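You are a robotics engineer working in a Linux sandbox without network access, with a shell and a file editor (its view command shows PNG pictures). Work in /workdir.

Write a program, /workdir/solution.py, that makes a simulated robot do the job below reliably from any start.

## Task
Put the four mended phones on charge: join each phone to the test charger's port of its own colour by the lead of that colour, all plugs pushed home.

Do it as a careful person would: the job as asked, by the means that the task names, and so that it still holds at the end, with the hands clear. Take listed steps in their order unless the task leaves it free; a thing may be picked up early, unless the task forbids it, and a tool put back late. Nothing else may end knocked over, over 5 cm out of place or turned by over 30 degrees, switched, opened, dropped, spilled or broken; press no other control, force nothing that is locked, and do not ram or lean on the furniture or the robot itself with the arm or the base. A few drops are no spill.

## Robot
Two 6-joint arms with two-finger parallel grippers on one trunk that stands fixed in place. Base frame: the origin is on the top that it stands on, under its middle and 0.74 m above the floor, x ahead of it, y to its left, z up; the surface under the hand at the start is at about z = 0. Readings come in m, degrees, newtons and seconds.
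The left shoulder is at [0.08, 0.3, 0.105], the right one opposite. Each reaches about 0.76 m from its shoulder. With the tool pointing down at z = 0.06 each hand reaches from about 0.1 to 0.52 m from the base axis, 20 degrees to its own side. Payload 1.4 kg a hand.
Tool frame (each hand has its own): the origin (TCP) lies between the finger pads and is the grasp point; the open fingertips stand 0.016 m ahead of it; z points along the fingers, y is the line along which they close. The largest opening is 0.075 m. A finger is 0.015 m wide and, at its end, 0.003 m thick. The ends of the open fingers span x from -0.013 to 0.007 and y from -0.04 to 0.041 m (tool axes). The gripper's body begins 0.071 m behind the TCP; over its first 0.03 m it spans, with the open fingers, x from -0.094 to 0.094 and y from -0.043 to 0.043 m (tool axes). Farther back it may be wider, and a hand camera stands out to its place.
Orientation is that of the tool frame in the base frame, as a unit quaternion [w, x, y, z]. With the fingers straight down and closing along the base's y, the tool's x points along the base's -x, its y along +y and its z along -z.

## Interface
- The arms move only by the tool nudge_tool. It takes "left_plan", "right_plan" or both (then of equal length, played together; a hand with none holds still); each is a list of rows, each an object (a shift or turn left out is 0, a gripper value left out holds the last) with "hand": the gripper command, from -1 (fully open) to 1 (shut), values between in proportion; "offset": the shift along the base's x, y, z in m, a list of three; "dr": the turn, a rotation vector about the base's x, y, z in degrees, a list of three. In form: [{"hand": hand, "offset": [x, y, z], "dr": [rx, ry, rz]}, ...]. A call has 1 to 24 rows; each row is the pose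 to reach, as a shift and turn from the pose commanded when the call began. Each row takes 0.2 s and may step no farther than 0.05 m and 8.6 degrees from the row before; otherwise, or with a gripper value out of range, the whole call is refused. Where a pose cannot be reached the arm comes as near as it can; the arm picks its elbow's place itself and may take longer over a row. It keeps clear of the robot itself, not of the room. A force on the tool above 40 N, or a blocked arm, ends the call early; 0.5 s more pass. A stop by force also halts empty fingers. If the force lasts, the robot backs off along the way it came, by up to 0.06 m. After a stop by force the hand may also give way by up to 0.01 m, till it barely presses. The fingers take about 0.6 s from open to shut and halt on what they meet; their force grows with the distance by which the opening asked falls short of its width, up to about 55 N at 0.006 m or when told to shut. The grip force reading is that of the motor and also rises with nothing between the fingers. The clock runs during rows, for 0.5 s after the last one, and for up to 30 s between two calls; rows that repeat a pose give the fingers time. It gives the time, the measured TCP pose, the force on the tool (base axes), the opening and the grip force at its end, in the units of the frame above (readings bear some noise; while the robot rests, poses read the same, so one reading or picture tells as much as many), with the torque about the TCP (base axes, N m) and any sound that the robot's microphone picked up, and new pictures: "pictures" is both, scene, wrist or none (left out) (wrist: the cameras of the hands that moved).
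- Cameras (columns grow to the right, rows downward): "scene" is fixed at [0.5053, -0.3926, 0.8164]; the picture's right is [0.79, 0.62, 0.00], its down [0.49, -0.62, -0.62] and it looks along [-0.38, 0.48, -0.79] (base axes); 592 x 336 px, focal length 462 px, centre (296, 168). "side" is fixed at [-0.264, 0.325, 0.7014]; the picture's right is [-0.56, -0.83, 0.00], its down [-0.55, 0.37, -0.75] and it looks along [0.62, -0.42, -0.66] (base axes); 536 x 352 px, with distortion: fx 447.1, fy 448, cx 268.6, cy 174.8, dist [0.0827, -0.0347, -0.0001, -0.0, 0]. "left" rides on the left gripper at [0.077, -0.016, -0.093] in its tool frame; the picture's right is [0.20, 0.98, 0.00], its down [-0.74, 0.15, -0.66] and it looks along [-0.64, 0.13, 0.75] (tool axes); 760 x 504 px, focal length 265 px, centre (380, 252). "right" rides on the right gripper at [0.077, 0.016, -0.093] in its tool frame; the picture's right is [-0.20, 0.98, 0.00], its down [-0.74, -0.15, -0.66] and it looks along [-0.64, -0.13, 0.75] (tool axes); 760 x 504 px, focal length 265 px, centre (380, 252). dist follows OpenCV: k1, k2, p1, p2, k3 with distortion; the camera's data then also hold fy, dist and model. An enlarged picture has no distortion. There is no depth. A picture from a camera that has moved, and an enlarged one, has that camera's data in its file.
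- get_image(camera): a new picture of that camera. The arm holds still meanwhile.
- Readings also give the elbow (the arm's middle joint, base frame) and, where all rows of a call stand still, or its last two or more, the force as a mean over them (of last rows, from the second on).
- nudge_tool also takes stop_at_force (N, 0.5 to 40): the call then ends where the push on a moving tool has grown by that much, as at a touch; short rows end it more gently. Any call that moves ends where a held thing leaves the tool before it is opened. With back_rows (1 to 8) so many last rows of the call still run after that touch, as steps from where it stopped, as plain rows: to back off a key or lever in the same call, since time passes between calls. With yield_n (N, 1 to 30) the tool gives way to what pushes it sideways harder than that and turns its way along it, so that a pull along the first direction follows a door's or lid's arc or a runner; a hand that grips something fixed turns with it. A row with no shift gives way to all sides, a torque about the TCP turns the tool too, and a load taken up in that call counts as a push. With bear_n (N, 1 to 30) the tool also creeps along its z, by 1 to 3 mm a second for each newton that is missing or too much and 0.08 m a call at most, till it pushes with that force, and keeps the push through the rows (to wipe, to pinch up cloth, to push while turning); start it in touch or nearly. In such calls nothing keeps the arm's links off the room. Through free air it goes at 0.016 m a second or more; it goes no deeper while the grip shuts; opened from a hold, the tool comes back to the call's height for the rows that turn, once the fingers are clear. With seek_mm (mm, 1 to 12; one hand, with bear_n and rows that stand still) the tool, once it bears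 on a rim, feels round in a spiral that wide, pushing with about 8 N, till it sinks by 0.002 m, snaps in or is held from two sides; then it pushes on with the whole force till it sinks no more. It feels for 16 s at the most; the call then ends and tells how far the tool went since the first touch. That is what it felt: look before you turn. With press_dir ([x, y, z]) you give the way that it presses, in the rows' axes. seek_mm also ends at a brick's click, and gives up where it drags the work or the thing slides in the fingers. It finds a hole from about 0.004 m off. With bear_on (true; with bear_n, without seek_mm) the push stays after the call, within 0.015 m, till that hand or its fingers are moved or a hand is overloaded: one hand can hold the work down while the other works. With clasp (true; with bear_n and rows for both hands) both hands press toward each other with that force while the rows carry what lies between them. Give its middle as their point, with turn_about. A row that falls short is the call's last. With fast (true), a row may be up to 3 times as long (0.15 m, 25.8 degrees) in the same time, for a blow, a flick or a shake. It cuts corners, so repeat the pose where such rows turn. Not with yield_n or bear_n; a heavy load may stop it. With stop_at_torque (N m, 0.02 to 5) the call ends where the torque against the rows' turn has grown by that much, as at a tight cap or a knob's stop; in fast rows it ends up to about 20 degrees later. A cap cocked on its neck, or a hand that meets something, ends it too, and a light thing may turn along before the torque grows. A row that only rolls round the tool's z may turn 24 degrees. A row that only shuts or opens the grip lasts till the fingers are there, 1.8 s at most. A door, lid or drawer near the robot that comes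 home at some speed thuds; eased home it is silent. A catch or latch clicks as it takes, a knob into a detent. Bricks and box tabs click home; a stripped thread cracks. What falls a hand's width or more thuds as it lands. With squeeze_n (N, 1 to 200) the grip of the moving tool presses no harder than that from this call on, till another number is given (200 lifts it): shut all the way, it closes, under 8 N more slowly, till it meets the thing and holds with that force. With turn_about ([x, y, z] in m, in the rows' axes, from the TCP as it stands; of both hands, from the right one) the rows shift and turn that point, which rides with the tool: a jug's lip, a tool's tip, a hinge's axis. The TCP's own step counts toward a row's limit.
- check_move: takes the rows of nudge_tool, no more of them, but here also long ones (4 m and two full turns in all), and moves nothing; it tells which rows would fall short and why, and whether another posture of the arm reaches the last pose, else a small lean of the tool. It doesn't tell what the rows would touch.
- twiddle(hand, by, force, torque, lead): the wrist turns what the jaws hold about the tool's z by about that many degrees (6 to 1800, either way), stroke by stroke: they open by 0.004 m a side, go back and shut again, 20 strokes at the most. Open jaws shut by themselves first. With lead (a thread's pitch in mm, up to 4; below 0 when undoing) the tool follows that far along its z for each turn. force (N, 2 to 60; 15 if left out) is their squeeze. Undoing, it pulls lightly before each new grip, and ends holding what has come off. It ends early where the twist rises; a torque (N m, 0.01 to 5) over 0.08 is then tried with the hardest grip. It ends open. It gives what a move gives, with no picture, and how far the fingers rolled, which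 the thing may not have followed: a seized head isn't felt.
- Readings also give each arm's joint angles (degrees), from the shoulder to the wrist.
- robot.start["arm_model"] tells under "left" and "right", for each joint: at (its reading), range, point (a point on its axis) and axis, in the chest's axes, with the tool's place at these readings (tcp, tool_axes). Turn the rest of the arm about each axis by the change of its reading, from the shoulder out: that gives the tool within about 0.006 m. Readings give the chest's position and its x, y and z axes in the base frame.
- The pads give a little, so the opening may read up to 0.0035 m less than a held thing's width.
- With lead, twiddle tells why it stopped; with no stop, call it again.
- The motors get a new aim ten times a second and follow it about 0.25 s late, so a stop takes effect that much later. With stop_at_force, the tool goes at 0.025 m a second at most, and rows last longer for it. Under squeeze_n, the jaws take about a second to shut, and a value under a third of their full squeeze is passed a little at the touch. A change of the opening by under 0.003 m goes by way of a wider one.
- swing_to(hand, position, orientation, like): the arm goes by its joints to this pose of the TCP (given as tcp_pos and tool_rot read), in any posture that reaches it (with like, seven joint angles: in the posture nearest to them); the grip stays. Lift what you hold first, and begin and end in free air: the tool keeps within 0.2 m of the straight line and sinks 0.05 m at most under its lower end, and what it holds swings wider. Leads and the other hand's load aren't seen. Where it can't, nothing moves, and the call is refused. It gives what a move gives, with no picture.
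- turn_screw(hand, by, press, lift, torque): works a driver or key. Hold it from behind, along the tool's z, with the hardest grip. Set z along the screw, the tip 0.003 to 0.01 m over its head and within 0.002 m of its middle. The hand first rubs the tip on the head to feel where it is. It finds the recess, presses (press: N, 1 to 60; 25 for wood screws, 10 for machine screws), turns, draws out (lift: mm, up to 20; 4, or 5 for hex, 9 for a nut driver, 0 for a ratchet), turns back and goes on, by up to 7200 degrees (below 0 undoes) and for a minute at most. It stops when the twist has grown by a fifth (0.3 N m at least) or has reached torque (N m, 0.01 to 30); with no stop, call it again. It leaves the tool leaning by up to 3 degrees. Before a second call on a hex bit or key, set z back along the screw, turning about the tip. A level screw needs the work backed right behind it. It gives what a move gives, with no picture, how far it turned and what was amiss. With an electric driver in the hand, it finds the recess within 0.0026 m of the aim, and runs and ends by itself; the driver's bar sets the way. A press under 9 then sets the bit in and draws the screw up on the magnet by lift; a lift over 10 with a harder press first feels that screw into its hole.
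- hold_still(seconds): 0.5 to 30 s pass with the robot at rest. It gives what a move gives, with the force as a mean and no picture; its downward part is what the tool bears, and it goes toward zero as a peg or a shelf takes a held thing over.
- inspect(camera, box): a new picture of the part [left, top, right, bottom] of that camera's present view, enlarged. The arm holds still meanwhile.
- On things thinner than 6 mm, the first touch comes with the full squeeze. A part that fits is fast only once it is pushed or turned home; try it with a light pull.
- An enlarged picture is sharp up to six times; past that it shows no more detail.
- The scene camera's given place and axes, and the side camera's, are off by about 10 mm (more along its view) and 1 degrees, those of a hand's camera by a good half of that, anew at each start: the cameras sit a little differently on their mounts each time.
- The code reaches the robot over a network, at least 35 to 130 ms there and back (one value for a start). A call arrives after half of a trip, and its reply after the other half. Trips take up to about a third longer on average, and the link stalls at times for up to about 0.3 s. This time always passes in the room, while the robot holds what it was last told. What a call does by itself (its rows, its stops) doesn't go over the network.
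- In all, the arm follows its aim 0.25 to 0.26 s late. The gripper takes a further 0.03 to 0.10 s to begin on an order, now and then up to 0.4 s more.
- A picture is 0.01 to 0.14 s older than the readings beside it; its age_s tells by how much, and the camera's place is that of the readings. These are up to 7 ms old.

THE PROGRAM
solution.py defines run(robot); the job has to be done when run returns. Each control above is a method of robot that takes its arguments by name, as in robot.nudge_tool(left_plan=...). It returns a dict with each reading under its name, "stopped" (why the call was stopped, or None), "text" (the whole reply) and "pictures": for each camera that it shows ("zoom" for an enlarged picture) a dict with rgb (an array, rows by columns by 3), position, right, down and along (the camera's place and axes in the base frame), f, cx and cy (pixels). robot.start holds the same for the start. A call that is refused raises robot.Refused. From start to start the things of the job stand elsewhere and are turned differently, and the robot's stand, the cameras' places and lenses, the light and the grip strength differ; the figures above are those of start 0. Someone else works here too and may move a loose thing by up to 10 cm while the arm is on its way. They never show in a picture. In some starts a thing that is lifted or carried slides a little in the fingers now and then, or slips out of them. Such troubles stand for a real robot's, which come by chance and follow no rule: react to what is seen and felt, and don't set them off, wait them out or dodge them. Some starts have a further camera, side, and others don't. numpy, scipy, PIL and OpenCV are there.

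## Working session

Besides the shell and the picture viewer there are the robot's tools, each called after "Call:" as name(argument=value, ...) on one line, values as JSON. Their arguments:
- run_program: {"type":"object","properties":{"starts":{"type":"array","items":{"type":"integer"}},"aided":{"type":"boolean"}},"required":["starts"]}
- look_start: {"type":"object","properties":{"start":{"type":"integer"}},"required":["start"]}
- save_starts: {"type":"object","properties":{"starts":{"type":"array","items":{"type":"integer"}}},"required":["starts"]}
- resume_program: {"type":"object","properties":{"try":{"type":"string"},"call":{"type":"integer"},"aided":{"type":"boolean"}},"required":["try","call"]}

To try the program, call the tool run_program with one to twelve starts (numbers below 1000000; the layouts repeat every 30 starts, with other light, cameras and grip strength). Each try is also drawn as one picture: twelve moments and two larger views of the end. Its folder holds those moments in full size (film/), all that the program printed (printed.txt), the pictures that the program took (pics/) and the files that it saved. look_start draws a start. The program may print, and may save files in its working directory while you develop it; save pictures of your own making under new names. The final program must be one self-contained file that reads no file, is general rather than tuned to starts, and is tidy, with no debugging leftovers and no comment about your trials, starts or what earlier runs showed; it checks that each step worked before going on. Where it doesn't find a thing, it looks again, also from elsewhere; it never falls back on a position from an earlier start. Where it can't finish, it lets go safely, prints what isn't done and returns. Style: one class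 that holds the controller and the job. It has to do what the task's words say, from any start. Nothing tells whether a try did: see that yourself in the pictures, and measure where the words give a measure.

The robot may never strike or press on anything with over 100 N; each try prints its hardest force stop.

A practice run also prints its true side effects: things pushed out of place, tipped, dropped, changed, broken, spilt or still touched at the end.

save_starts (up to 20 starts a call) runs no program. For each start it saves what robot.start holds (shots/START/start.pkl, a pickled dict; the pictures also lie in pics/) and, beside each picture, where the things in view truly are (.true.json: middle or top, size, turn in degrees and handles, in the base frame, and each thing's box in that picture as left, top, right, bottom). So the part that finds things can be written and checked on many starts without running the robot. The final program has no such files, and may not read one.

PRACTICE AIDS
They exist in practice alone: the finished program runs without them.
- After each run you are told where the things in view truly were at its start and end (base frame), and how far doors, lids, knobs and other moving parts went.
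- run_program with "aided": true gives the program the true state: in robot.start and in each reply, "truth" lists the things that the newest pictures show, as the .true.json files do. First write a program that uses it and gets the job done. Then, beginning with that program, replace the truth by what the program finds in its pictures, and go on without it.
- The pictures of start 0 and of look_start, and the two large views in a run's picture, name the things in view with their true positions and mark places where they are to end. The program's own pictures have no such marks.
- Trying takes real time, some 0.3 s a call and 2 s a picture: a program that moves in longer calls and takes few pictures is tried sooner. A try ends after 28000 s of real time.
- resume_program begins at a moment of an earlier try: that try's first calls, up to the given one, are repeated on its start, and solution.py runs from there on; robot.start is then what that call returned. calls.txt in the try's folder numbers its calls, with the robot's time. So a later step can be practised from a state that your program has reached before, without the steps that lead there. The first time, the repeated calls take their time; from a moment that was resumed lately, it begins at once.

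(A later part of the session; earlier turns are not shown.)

```bash
cd /workdir && cp solution.py scratch/final_b.py && cp -r src scratch/old/src_041 && sed -n 1,620p solution.py
```

```text
"""Put four phones on charge: each lead joins the phone and the charger port of its own colour.

The hand cameras find the ports and the plugs. Each plug is picked up, measured in the hand,
lined up with its port by sight, pushed home and checked.
"""
from collections import Counter
from contextlib import suppress
from itertools import combinations, permutations, product

import cv2
import numpy as np
from scipy.ndimage import map_coordinates
from scipy.optimize import least_squares
from scipy.spatial.distance import cdist

HANDS = ("left", "right")
COLOURS = ("red", "green", "yellow", "blue")
KINDS = ("wide", "narrow")
# Levels of likeness at which a plug's outline is sought; a blue top mirrors the room and looks grey.
CUTS = {"red": (0.5, 0.33), "green": (0.5, 0.33, 0.18), "yellow": (0.5, 0.33, 0.18), "blue": (0.3, 0.05, -0.1)}

# Sizes of the parts, m. A plug's frame lies in the middle of its body, x towards its metal tip.
BODY = {"wide": np.array([0.0230, 0.0158, 0.0081]), "narrow": np.array([0.0210, 0.0120, 0.0070])}
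BODY_RADIUS = 0.002
SHELL = {"wide": 0.009, "narrow": 0.007}
SLOT = {"wide": np.array([0.01395, 0.00635]), "narrow": np.array([0.01025, 0.0044])}  # mid-rim
RIM = 0.00067
BARE_AREA = 3e-6  # m² of a port that may show round a plug that is home
PORT_HEIGHT = 0.031
CABLE_LENGTH = 0.28
TETHER = 0.195  # farther apart than this, one plug tows the other
SPREAD = 0.072  # between the plugs of a lead that lies relaxed
GIVE = 0.05  # by so much a plug lags when its partner is moved
SIDING = 0.195  # so far from the ports a loose plug is clear of every lead that is plugged in
BENCH = 0.29  # so far to either side of the charger the arms have room to put things down

MOST_MOVES = 40
MOST_SETBACKS = 8  # with one plug

# The hand. TIP is the rear corner of the finger ends in the tool frame.
TIP = np.array([0.0047, 0.0, 0.0185])
TIP_INSET = 0.0017
FULL_OPENING = 0.075
TILT = 25.0
GRIP_DEPTH = 0.005  # from the rear of a plug's body to TIP
PUSH = 13.0  # N, enough to snap a plug in
CARRY_HEIGHT = 0.064  # of the TCP with a plug in the fingers
TRAVEL_HEIGHT = 0.082
LEAN = np.array([0.445, 0.29])  # how far an upper arm may lean backwards and outwards, as sines
# What a hand's camera (first row) and its TCP keep from the axes of the trunk, of its own shoulder and of the other.
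ROOM = np.array([[0.08, 0.088, 0.10], [0.08, 0.13, 0.19]])
SHOULDER_HEIGHT = 0.10
JOINTS = [0, 1, 3, 4, 5, 6]
DEADBAND = np.radians([0.45, 1.2, 1.0, 0.7, 0.85, 0.65])
STIFFNESS = np.array([80.0, 80.0, 80.0, 10.0, 10.0, 10.0])  # N m / rad
CORNERS = np.array([[a, b, c] for a in (-1, 1) for b in (-1, 1) for c in (-1, 1)], float)
TABLE = np.stack(np.meshgrid(np.arange(0.05, 0.50, 0.001), np.arange(-0.50, 0.55, 0.001), 0.004), -1)[:, :, 0]


# ---------------------------------------------------------------- geometry

def rot(vector):
    return cv2.Rodrigues(np.asarray(vector, float))[0]


def rotvec(matrix):
    skew = np.array([matrix[2, 1] - matrix[1, 2], matrix[0, 2] - matrix[2, 0], matrix[1, 0] - matrix[0, 1]]) / 2
    sine, cosine = np.linalg.norm(skew), (np.trace(matrix) - 1) / 2
    if sine < 1e-6:
        return skew if cosine > 0 else cv2.Rodrigues(np.ascontiguousarray(matrix))[0].ravel()
    return skew / sine * np.arctan2(sine, cosine)


def frame(position=(0, 0, 0), axes=np.eye(3)):
    pose = np.eye(4)
    pose[:3, :3], pose[:3, 3] = axes, position
    return pose


def inv(pose):
    return frame(-pose[:3, :3].T @ pose[:3, 3], pose[:3, :3].T)


def apply(pose, points):
    return np.asarray(points) @ pose[:3, :3].T + pose[:3, 3]


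def unit(vectors):
    return vectors / (np.linalg.norm(vectors, axis=-1, keepdims=True) + 1e-12)


def square_up(matrix):
    u, _, vt = np.linalg.svd(matrix)
    return u @ vt


def quaternion_matrix(quaternion):
    w, v = quaternion[0], np.array(quaternion[1:], float)
    return rot(unit(v) * 2 * np.arctan2(np.linalg.norm(v), w))


def heading(pose):
    return np.arctan2(pose[1, 0], pose[0, 0])


def level(position, yaw):
    return frame(position, rot([0, 0, yaw]))


def hand_axes(yaw, tilt):
    """Tool axes with the camera looking along yaw (rad) and the fingers leaning ahead by tilt (deg)."""
    return rot([0, 0, yaw]) @ rot([0, -np.radians(tilt), 0]) @ np.diag([-1.0, 1.0, -1.0])


def pitch(pose):
    return -np.arcsin(pose[2, 0])


def unrolled(pose):
    return frame(pose[:3, 3], rot([0, 0, heading(pose)]) @ rot([0, pitch(pose), 0]))


def raised(pose, height):
    """The pose, lifted to at least this height."""
    return frame([0, 0, max(0.0, height - pose[2, 3])]) @ pose


def grip_pose(kind, tilt=TILT):
    """The tool in the frame of a plug that it grips."""
    axes = hand_axes(0, tilt)
    return frame(np.array([GRIP_DEPTH - BODY[kind][0] / 2, 0, -BODY[kind][2] / 2]) - axes @ TIP, axes)


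def nose_of(kind):
    """The end of a plug's metal tip, in the plug's frame."""
    return frame([BODY[kind][0] / 2 + SHELL[kind], 0, 0])


def between(a, b, share):
    turn = rot(rotvec(b[:3, :3] @ a[:3, :3].T) * share)
    return frame(a[:3, 3] + (b[:3, 3] - a[:3, 3]) * share, turn @ a[:3, :3])


def gap(a, b):
    """Distance (m) and angle (deg) between two poses."""
    return np.linalg.norm(a[:3, 3] - b[:3, 3]), np.degrees(np.linalg.norm(rotvec(a[:3, :3] @ b[:3, :3].T)))


def forward(chain, q, jacobian=False):
    """Tool pose at joint angles q, and on request its Jacobian."""
    turn, shift, axes, points = np.eye(3), np.zeros(3), [], []
    for axis, point, angle in zip(chain["axes"], chain["points"], q - chain["home"]):
        axes.append(turn @ axis)
        points.append(turn @ point + shift)
        step = rot(axis * angle)
        shift = shift + turn @ (point - step @ point)
        turn = turn @ step
    pose = frame(shift, turn) @ chain["tool"]
    if not jacobian:
        return pose
    axes = np.array(axes)
    return pose, np.vstack([np.cross(axes, pose[:3, 3] - np.array(points)).T, axes.T])


def inverse(chain, pose, q):
    """Joint angles near q that reach the pose, or None."""
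    q = np.array(q, float)
    for _ in range(40):
        now, jac = forward(chain, q, True)
        error = np.r_[pose[:3, 3] - now[:3, 3], rotvec(pose[:3, :3] @ now[:3, :3].T)]
        if np.abs(error).max() < 1e-6:
            return q
        step = np.linalg.solve(jac.T @ jac + 1e-7 * np.eye(6), jac.T @ error)
        q += step * min(1.0, 0.4 / np.abs(step).max())
    return None


# ---------------------------------------------------------------- the leads on the table

def partner_of(name):
    return name[0], KINDS[name[1] == "wide"]


def lead_shape(first, second):
    """Plan view of a lead between two plug poses: points from the middle of one plug to that of the other."""
    ends = [pose[:2, 3] - 0.02 * pose[:2, 0] for pose in (first, second)]
    t, reach = np.linspace(0, 1, 36)[:, None], np.arange(0.02, 0.25, 0.005)[:, None, None]
    curves = ((1 - t) ** 3 * ends[0] + 3 * t * (1 - t) ** 2 * (ends[0] - reach * first[:2, 0])
              + 3 * t ** 2 * (1 - t) * (ends[1] - reach * second[:2, 0]) + t ** 3 * ends[1])
    lengths = np.linalg.norm(np.diff(curves, axis=1), axis=2).sum(1)
    return np.vstack([first[:2, 3], curves[np.abs(lengths - CABLE_LENGTH).argmin()], second[:2, 3]])


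def outside(plug, shape):
    """How far a plug lies outside the loop of a lead, m; below 0 inside."""
    return -cv2.pointPolygonTest(shape.astype(np.float32), tuple(plug[:2, 3]), True)


def room_round(plug, points, along=(-0.014, -0.006, 0.002)):
    """Distance from places on a plug's axis, by default where the fingers come down, to the nearest of some points."""
    axis = plug[:2, 3] + np.array(along)[:, None] * plug[:2, 0]
    return np.linalg.norm(axis[:, None] - points, axis=2).min(initial=1.0)


def towed(plug, partner, side):
    """About where a loose plug ends up when its partner, on whose given side it lies, is taken to a pose."""
    offset = apply(inv(partner), plug[:3, 3])
    offset[1] = side * np.clip(side * offset[1], 0.09, 0.14)
    offset[0] += 0.04
    offset[:2] *= min(1.0, TETHER / np.linalg.norm(offset[:2]))
    return level(apply(partner, offset), heading(partner) + side * 0.6)


def trailed(plug, hold, goal):
    """About where a plug ends up when its cable is dragged from a hold to a goal; sideways it mostly springs back."""
    rigid = goal @ inv(hold) @ plug
    drawn = plug @ frame([gap(hold, plug)[0] - gap(goal, plug)[0], 0, 0])
    return between(drawn, rigid, np.interp(gap(hold, plug)[0], [0.045, 0.08], [0.8, 0.2]))


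def cable_behind(plug, points):
    """Poses along the cable behind a plug, about 0.01 m apart, as far as it shows among some points."""
    place, way, poses = plug[:2, 3] - 0.025 * plug[:2, 0], -plug[:2, 0], []
    for _ in range(14):
        place = place + 0.01 * way
        near = points[np.linalg.norm(points - place, axis=1) < 0.008]
        if len(near) > 4:
            way, place = unit(0.015 * way + near.mean(0) - place), near.mean(0)
            poses.append(level([*place, 0.004], np.arctan2(-way[1], -way[0])))
    return poses

# ---------------------------------------------------------------- pictures

def rays(pic, pixels):
    """Unit rays, in the camera's frame, through pixels."""
    flat = (np.atleast_2d(pixels) + 0.5 - [pic["cx"], pic["cy"]]) / pic["f"]
    return unit(np.c_[flat, np.ones(len(flat))])


def project(pic, points):
    points = np.asarray(points)
    return points[..., :2] / np.maximum(points[..., 2:], 1e-3) * pic["f"] + [pic["cx"] - 0.5, pic["cy"] - 0.5]


def sample(image, pixels):
    where = [pixels[..., 1], pixels[..., 0]]
    if image.ndim == 2:
        return map_coordinates(image, where, order=1, mode="nearest")
    return np.stack([map_coordinates(image[..., c], where, order=1, mode="nearest") for c in range(3)], -1)


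def in_picture(pic, pixels, margin=3):
    height, width = pic["rgb"].shape[:2]
    u, v = pixels[..., 0], pixels[..., 1]
    return (u > margin) & (v > margin) & (u < width - 1 - margin) & (v < height - 1 - margin)


def smooth(pic):
    if "smooth" not in pic:
        pic["smooth"] = cv2.GaussianBlur(pic["rgb"].astype(np.float32), (0, 0), 0.7)
    return pic["smooth"]


def likeness(rgb, colour):
    """How much of a colour each pixel shows: about 1 on a lead, below 0.5 on wood and greys."""
    r, g, b = rgb[..., 0], rgb[..., 1], rgb[..., 2]
    top = np.maximum(rgb.max(-1), 25)
    if colour == "red":
        return (r - np.maximum(g, b)) / top / 0.55 - 0.22
    if colour == "green":
        return (g - np.maximum(r, b)) / top / 0.55 + 0.15
    if colour == "blue":
        return (np.minimum(b - r, 2.2 * (b - g))) / top / 0.7
    return (np.minimum(r, g) - b) / top / 0.32 - 0.9


def colour_map(pic, colour):
    if colour not in pic:
        pic[colour] = likeness(smooth(pic), colour)
    return pic[colour]


def finger_mask(pic):
    """Dark grey pixels."""
    rgb = smooth(pic)
    top = rgb.max(-1)
    return (top < 115) & (top - rgb.min(-1) < 8 + 0.27 * top)


def find_slots(pic):
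    """Dark four-sided holes in coloured faces: a list of (colour, middle pixel, area in px)."""
    found = []
    grey = smooth(pic).mean(-1)
    for colour in COLOURS:
        mask = (colour_map(pic, colour) > 0.55).astype(np.uint8)
        outlines, tree = cv2.findContours(mask, cv2.RETR_CCOMP, cv2.CHAIN_APPROX_NONE)
        for outline, links in zip(outlines, tree[0] if outlines else []):
            area = cv2.contourArea(outline)
            if links[3] < 0 or area < 60 or area < 0.8 * cv2.contourArea(cv2.convexHull(outline)):
                continue
            middle = outline[:, 0].mean(0)
            if sample(grey, middle[None])[0] < 110:
                found.append((colour, middle, area))
    return found


def slot_outline(kind):
    """Points along the middle of a port's rim, and their outward normals, in the port's frame."""
    points, normals = [], []
    half = SLOT[kind] / 2
    for axis, count in ((1, 20), (0, 8)):
        for sign in (-1, 1):
            for along in np.linspace(-1, 1, count) * (half[1 - axis] - 0.0007):
                point, normal = np.zeros(3), np.zeros(3)
                point[1 + axis], point[2 - axis], normal[1 + axis] = sign * half[axis], along, sign
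                points.append(point)
                normals.append(normal)
    return np.array(points), np.array(normals)


def rim_points(pic, colour, kind, port, reach):
    """Where the bright rim shows, within reach (m) of where a port pose puts it.

    Gives the model points, the pixels found for them and the rim's normals in the picture.
    """
    points, normals = slot_outline(kind)
    steps = np.linspace(-reach, reach, 41)

    def across(offsets):
        return project(pic, apply(port, points[:, None] + offsets[..., None] * normals[:, None]))

    white = smooth(pic).min(-1)
    side = max(1.1 * RIM, 3.0 * port[2, 3] / pic["f"])
    inner, outer = across(steps[None] - side), across(steps[None] + side)
    ridge = sample(white, across(steps[None])) - np.maximum(sample(white, inner), sample(white, outer))
    hole, face = sample(smooth(pic), inner), sample(colour_map(pic, colour), outer)
    ridge[(face < 0.45) | (hole.max(-1) > 150) | (likeness(hole, colour) > face - 0.25)] = 0
    best = ridge.argmax(1)
    fine = steps[best][:, None] + np.linspace(-side, side, 21)
    profile = sample(white, across(fine))
    floor = np.maximum(profile[:, 0], profile[:, -1])[:, None]
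    weight = np.maximum(profile - floor - 0.25 * (profile.max(1, keepdims=True) - floor), 0)
    offsets = (weight * fine).sum(1, keepdims=True) / (weight.sum(1, keepdims=True) + 1e-9)
    pixels = across(offsets)[:, 0]
    tangent = unit(project(pic, apply(port, points + 1e-4 * np.cross(normals, [1, 0, 0])))
                   - project(pic, apply(port, points)))
    strength = ridge.max(1)
    good = (strength > max(8, 0.3 * np.percentile(strength, 90))) & (weight.sum(1) > 0) & in_picture(pic, pixels)
    return points[good], pixels[good], np.c_[-tangent[:, 1], tangent[:, 0]][good]


def moved(pose, change):
    """The pose shifted by change[:3] and turned about its origin by change[3:], both in its own axes."""
    return pose @ frame(change[:3], rot(change[3:]))


def fit_port(pic, colour, kind, guess, spread, turn=1.0, reach=0.002):
    """Pose of a port in the camera's frame (x into the port), or None.

    The guess is trusted to spread (m) along the line of sight and to turn (deg).
    """
    sight = guess[:3, :3].T @ unit(guess[:3, 3])
    change = np.zeros(6)
    for reach in (reach, reach / 2, 0.0005):
        points, pixels, normals = rim_points(pic, colour, kind, moved(guess, change), reach)
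        if len(points) < 12:
            return None

        def misfit(x):
            off = ((project(pic, apply(moved(guess, x), points)) - pixels) * normals).sum(1)
            pull = np.r_[x[:3] / 0.01, x[:3] @ sight / spread, x[3:] / np.radians(turn)]
            return np.r_[np.sign(off) * np.sqrt(np.log1p((off / 0.7) ** 2)), pull]

        change = least_squares(misfit, change, x_scale=[0.001] * 3 + [0.01] * 3, method="lm").x
    pose = moved(guess, change)
    good = np.abs(((project(pic, apply(pose, points)) - pixels) * normals).sum(1)) < 1.2
    ends = np.abs(points[:, 1]) > SLOT[kind][0] / 2 - 1e-6
    if (good & ends).sum() < 3 or (good & ~ends).sum() < 8:
        return None
    return {"pose": pose, "share": good.sum() / 56, "points": points[good], "pixels": pixels[good],
            "normals": normals[good]}


def other_colours(pic, colour):
    return np.any([colour_map(pic, other) > 0.6 for other in COLOURS if other != colour], 0)


def outline_points(pic, colour, cut):
    """Sub-pixel edge points of a colour's patches, with their outward normals."""
    if (colour, cut) not in pic:
        mask = (colour_map(pic, colour) > cut).astype(np.uint8)
        points, normals = [np.zeros((0, 2))], [np.zeros((0, 2))]
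        lag, stride = (4, 3) if pic["f"] > 600 else (2, 1)
        for outline in cv2.findContours(mask, cv2.RETR_LIST, cv2.CHAIN_APPROX_NONE)[0]:
            if len(outline) > 20:
                chain = outline[:, 0].astype(float)
                tangent = unit(np.roll(chain, -lag, 0) - np.roll(chain, lag, 0))
                points.append(chain[::stride])
                normals.append(np.c_[-tangent[:, 1], tangent[:, 0]][::stride])
        points, normals = np.vstack(points), np.vstack(normals)
        steps = np.arange(-lag + 0.5, lag + 1.01, 0.5)
        profile = sample(smooth(pic), points[:, None] + steps[:, None] * normals[:, None])
        chroma = profile - 0.75 * profile.mean(-1, keepdims=True)
        jump = unit(chroma[:, -1] - chroma[:, 0])
        slope = np.maximum((np.diff(chroma, axis=1) * jump[:, None]).sum(-1), 0) ** 2
        points = points + normals * ((slope * (steps[1:] - 0.25)).sum(1) / (slope.sum(1) + 1e-9))[:, None]
        keep = in_picture(pic, points)
        pic[colour, cut] = points[keep], normals[keep]
    return pic[colour, cut]


def outline_distance(directions, plug, kind):
    """How far rays pass outside a plug body's outline, m; below 0 inside."""
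    along = unit(plug[:3, 3])
    right = unit(np.cross([0, 1, 0], along))
    view = np.array([right, np.cross(along, right), along])
    corners = apply(plug, CORNERS * (BODY[kind] / 2 - BODY_RADIUS)) @ view.T
    directions = directions @ view.T
    flat = corners[:, :2] / corners[:, 2:]
    first = cv2.convexHull((flat * 1000).astype(np.float32), returnPoints=False).ravel()
    second = np.roll(first, -1)
    edge = flat[second] - flat[first]
    offset = (directions[:, :2] / directions[:, 2:])[:, None] - flat[first]
    share = np.clip((offset * edge).sum(2) / (edge * edge).sum(1), 0, 1)
    distance = np.linalg.norm(offset - share[..., None] * edge, axis=2)
    nearest, rows = distance.argmin(1), np.arange(len(directions))
    inside = (edge[:, 0] * offset[..., 1] - edge[:, 1] * offset[..., 0] > 0).all(1)
    share = share[rows, nearest]
    depth = (1 - share) * corners[first[nearest], 2] + share * corners[second[nearest], 2]
    return np.where(inside, -1, 1) * distance[rows, nearest] * depth - BODY_RADIUS


def body_outline(pic, plug, kind, tip=False):
    """A plug body's outline in the picture, as a polygon; on request with its metal tip."""
    ball = unit(np.array([[a, b, c] for a in range(-2, 3) for b in range(-2, 3) for c in range(-2, 3)], float))
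    surface = ((CORNERS * (BODY[kind] / 2 - BODY_RADIUS))[:, None] + BODY_RADIUS * ball).reshape(-1, 3)
    if tip:
        surface = np.vstack([surface, apply(nose_of(kind), CORNERS * np.r_[0.001, SLOT[kind] / 2])])
    return cv2.convexHull(project(pic, apply(plug, surface)).astype(np.float32))[:, 0]


def fit_plug(pic, colour, kind, guess, spread, **options):
    """The best of the fits of a plug's outline; its top may mirror the room and look pale."""
    best = None
    for cut in CUTS[colour]:
        fit = fit_outline(pic, colour, kind, guess, np.array(spread), cut, **options)
        if fit and (not best or fit["share"] > 1.05 * best["share"]):
            best = fit
    return best


def fit_outline(pic, colour, kind, guess, spread, cut, gate=0.003, hidden=None, ends_only=False):
    """Pose of a plug in the camera's frame from its outline, or None.

    spread: how far the guess may be off along (m) and about (deg) the plug's own axes.
    hidden: a mask of things in front, whose edges are not the plug's.
    ends_only: go by its front and rear edge alone, as the fingers cover its sides.
    """
    points, normals = outline_points(pic, colour, cut)
    near = rays(pic, points) @ unit(guess[:3, 3]) > np.cos((0.016 + gate) / np.linalg.norm(guess[:3, 3]))
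    if hidden is not None:
        near &= sample(hidden.astype(np.float32), points + 4 * normals) < 0.5
    if ends_only:
        across = unit(np.diff(project(pic, apply(guess, [[0, 0, 0], [0, 0.001, 0]])), axis=0)[0])
        near &= np.abs(normals @ across) < 0.3
    points, normals = points[near], normals[near]
    if len(points) < 20:
        return None
    sight, beside = rays(pic, points), rays(pic, points + normals)
    pixel = np.linalg.norm(beside - sight, axis=1) * np.linalg.norm(guess[:3, 3])
    spread = np.r_[spread[:3], np.radians(spread[3:])]
    finest = max(0.00012, 0.45 * np.median(pixel))
    change = np.zeros(6)
    for gate in np.geomspace(gate, 3 * finest, 5):
        pose = moved(guess, change)
        distance = outline_distance(sight, pose, kind)
        use = (np.abs(distance) < gate) & (outline_distance(beside, pose, kind) - distance > 0.8 * pixel)
        if use.sum() < 14:
            return None

        def misfit(x):
            off = outline_distance(sight[use], moved(guess, x), kind) / (gate / 3)
            return np.r_[np.sign(off) * np.sqrt(np.log1p(off ** 2) * 60 / max(use.sum(), 60)), x / spread]

        change = least_squares(misfit, change, x_scale=[0.001] * 3 + [0.05] * 3, method="lm", max_nfev=60).x
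    pose = moved(guess, change)
    good = use & (np.abs(outline_distance(sight, pose, kind)) < 1.5 * finest)
    length = cv2.arcLength(body_outline(pic, pose, kind), True)
    return {"pose": pose, "share": good.sum() * (3.3 if pic["f"] > 600 else 1.1) / length, "pixels": points[good]}


def match_plug(pic, colour, place, turns, kinds, slack=0.007, hidden=None):
    """The plug that best explains a coloured patch near a place: (score, kind, pose in the camera's frame).

    turns: the axes, in the camera's frame, that the plug may have.
    """
    cell, half = 0.0005, 48
    reach = half + int(slack / cell)
    along = unit(place)
    right = unit(np.cross([0, 1, 0], along))
    view = np.array([right, np.cross(along, right)])
    grid = np.arange(-reach, reach + 1) * cell
    pixels = project(pic, place + grid[None, :, None] * view[0] + grid[:, None, None] * view[1])
    patch = np.clip((sample(colour_map(pic, colour), pixels) - CUTS[colour][0]) * 5, -1, 1) * in_picture(pic, pixels)
    if hidden is not None:
        patch *= 1 - sample(hidden.astype(np.float32), pixels)
    best = (-1.0, None, None)
    for kind in kinds:
        for axes in turns:
            def flat(points):
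                return np.round((np.asarray(points) @ axes.T @ view.T / cell + half) * 16).astype(np.int32)

            hull = cv2.convexHull(flat(CORNERS * (BODY[kind] / 2 - BODY_RADIUS)))
            tail = flat([[-BODY[kind][0] / 2 - 0.001, 0, 0], [-BODY[kind][0] / 2 - 0.008, 0, 0]])
            mould = np.zeros((2 * half + 1,) * 2, np.float32)
            cv2.polylines(mould, [hull], True, -1, int(2 * (BODY_RADIUS + 0.003) / cell), shift=4)
            cv2.polylines(mould, [tail], False, 0, int(0.008 / cell), shift=4)
            cv2.polylines(mould, [tail], False, 2, int(0.003 / cell), shift=4)
            cv2.polylines(mould, [hull], True, 1, int(2 * BODY_RADIUS / cell), shift=4)
            cv2.fillConvexPoly(mould, hull, 1, shift=4)
            scores = cv2.matchTemplate(patch.astype(np.float32), mould, cv2.TM_CCORR) / np.abs(mould).sum()
            _, score, _, corner = cv2.minMaxLoc(scores)
            if score > best[0]:
                best = (score, kind, frame(place + (np.array(corner) - reach + half) * cell @ view, axes))
    return best


def cells_of(points):
    """Indices into TABLE of points on the table."""
    return tuple(np.round((np.asarray(points) - TABLE[0, 0, :2]) / 0.001).astype(int).T[::-1])


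def table_view(pic, hidden):
    """Which cells of the table a picture shows, and for each colour those that have it."""
    points = apply(inv(pic["pose"]), TABLE)
    pixels = project(pic, points)
    seen = in_picture(pic, pixels) & (points[..., 2] > 0.03)
    seen &= np.linalg.norm(TABLE - pic["pose"][:3, 3], axis=-1) < 1.8 * pic["pose"][2, 3]
    seen[seen] = sample(hidden.astype(np.float32), pixels[seen]) < 0.5
    masks = {colour: np.zeros(seen.shape, np.uint8) for colour in COLOURS}
    for colour, mask in masks.items():
        mask[seen] = sample(colour_map(pic, colour), pixels[seen]) > 0.5
    return seen, masks


def broad(mask, size):
    """The parts of a mask that are at least so many cells wide."""
    disc = cv2.getStructuringElement(cv2.MORPH_ELLIPSE, (size, size))
    return cv2.morphologyEx(mask.astype(np.uint8), cv2.MORPH_OPEN, disc)


def thick_patches(mask):
    """Places on the table where a colour's mask is broader than a cable."""
    count, labels, stats, _ = cv2.connectedComponentsWithStats(broad(mask, 7))
    places = []
    for k in range(1, count):
        if 60 < stats[k, 4] < 2500:
            cells = TABLE[labels == k]
            long = np.linalg.svd(cells - cells.mean(0), full_matrices=False)[2][0]
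            ends = (-0.012, 0, 0.012) if stats[k, 4] > 700 else (0,)
            places += [cells.mean(0) + long * end for end in ends]
    return places


def find_crossings(masks):
    """Where one cable is cut in two by another that lies on it: a list of (upper colour, lower colour, place)."""
    found = []
    for lower, mask in masks.items():
        count, labels, stats, _ = cv2.connectedComponentsWithStats(mask)
        pieces = [np.argwhere(labels == k) for k in range(1, count) if 15 < stats[k, 4] < 4000]
        for first, second in combinations(pieces, 2):
            distances = cdist(first, second)
            a, b = np.unravel_index(distances.argmin(), distances.shape)
            line = tuple(np.linspace(first[a], second[b], 15).round().astype(int).T)
            found += [(upper, lower, TABLE[line].mean(0)[:2]) for upper in masks
                      if upper != lower and distances[a, b] < 22 and masks[upper][line].mean() > 0.3]
    return found


def match_port(pic, colour, kind, guess, cover, reach=0.004):
    """A partly hidden port, sought in the plane of its face: (pose, length of rim seen in m), or None.

    cover: the outline, in the picture, of the plug in front of it.
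    """
    cell = 0.0001
    half = np.round(SLOT[kind] / 2 / cell).astype(int)
    side, span = int(round(RIM / cell)) + 1, int(reach / cell)
    y, z = np.meshgrid(*[np.arange(-n - span - side, n + span + side + 1) * cell for n in half])
    pixels = project(pic, apply(guess, np.stack([0 * y, y, z], -1)))
    mask = np.zeros(pic["rgb"].shape[:2], np.uint8)
    cv2.fillConvexPoly(mask, np.round(cover).astype(np.int32), 1)
    clear = sample(cv2.dilate(mask, np.ones((7, 7), np.uint8)), pixels) == 0
    rgb = sample(smooth(pic), pixels)
    white, top, face = np.log(rgb.min(-1) + 12), rgb.max(-1), likeness(rgb, colour)
    total = 0
    for axis in (0, 1):
        for sign in (-1, 1):
            def beside(image, way):
                return np.roll(image, -way * sign * side, 1 - axis)

            ridge = np.clip((white - np.maximum(beside(white, 1), beside(white, -1))) / 0.5, 0, 1)
            ridge *= clear & (beside(face, 1) > 0.4) & ((beside(top, -1) < 0.8 * beside(top, 1)) | ~beside(clear, -1))
            line = np.zeros(2 * (half[::-1] + side) + 1, np.float32)
            index = [slice(side, -side)] * 2
            index[1 - axis] = side + half[axis] * (1 + sign)
            line[tuple(index)] = cell * (1 if axis else 2)
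            total = total + cv2.matchTemplate(ridge.astype(np.float32), line, cv2.TM_CCORR)
    if total.max() < 0.002:
        return None
    weight = np.maximum(total - 0.93 * total.max(), 0)
    labels = cv2.connectedComponents((weight > 0).astype(np.uint8))[1]
    weight *= labels == labels.flat[total.argmax()]
    shift = (np.indices(total.shape) * weight).sum((1, 2)) / weight.sum() - span
    return guess @ frame([0, shift[1] * cell, shift[0] * cell]), total.max()



def bare_area(pic, colour, kind, port):
    """How much of a port's rim and slot shows, m². A plug that is home hides them and leaves all in its own colour."""
    cell, half = 0.0001, SLOT[kind][0] / 2 + 0.005
```

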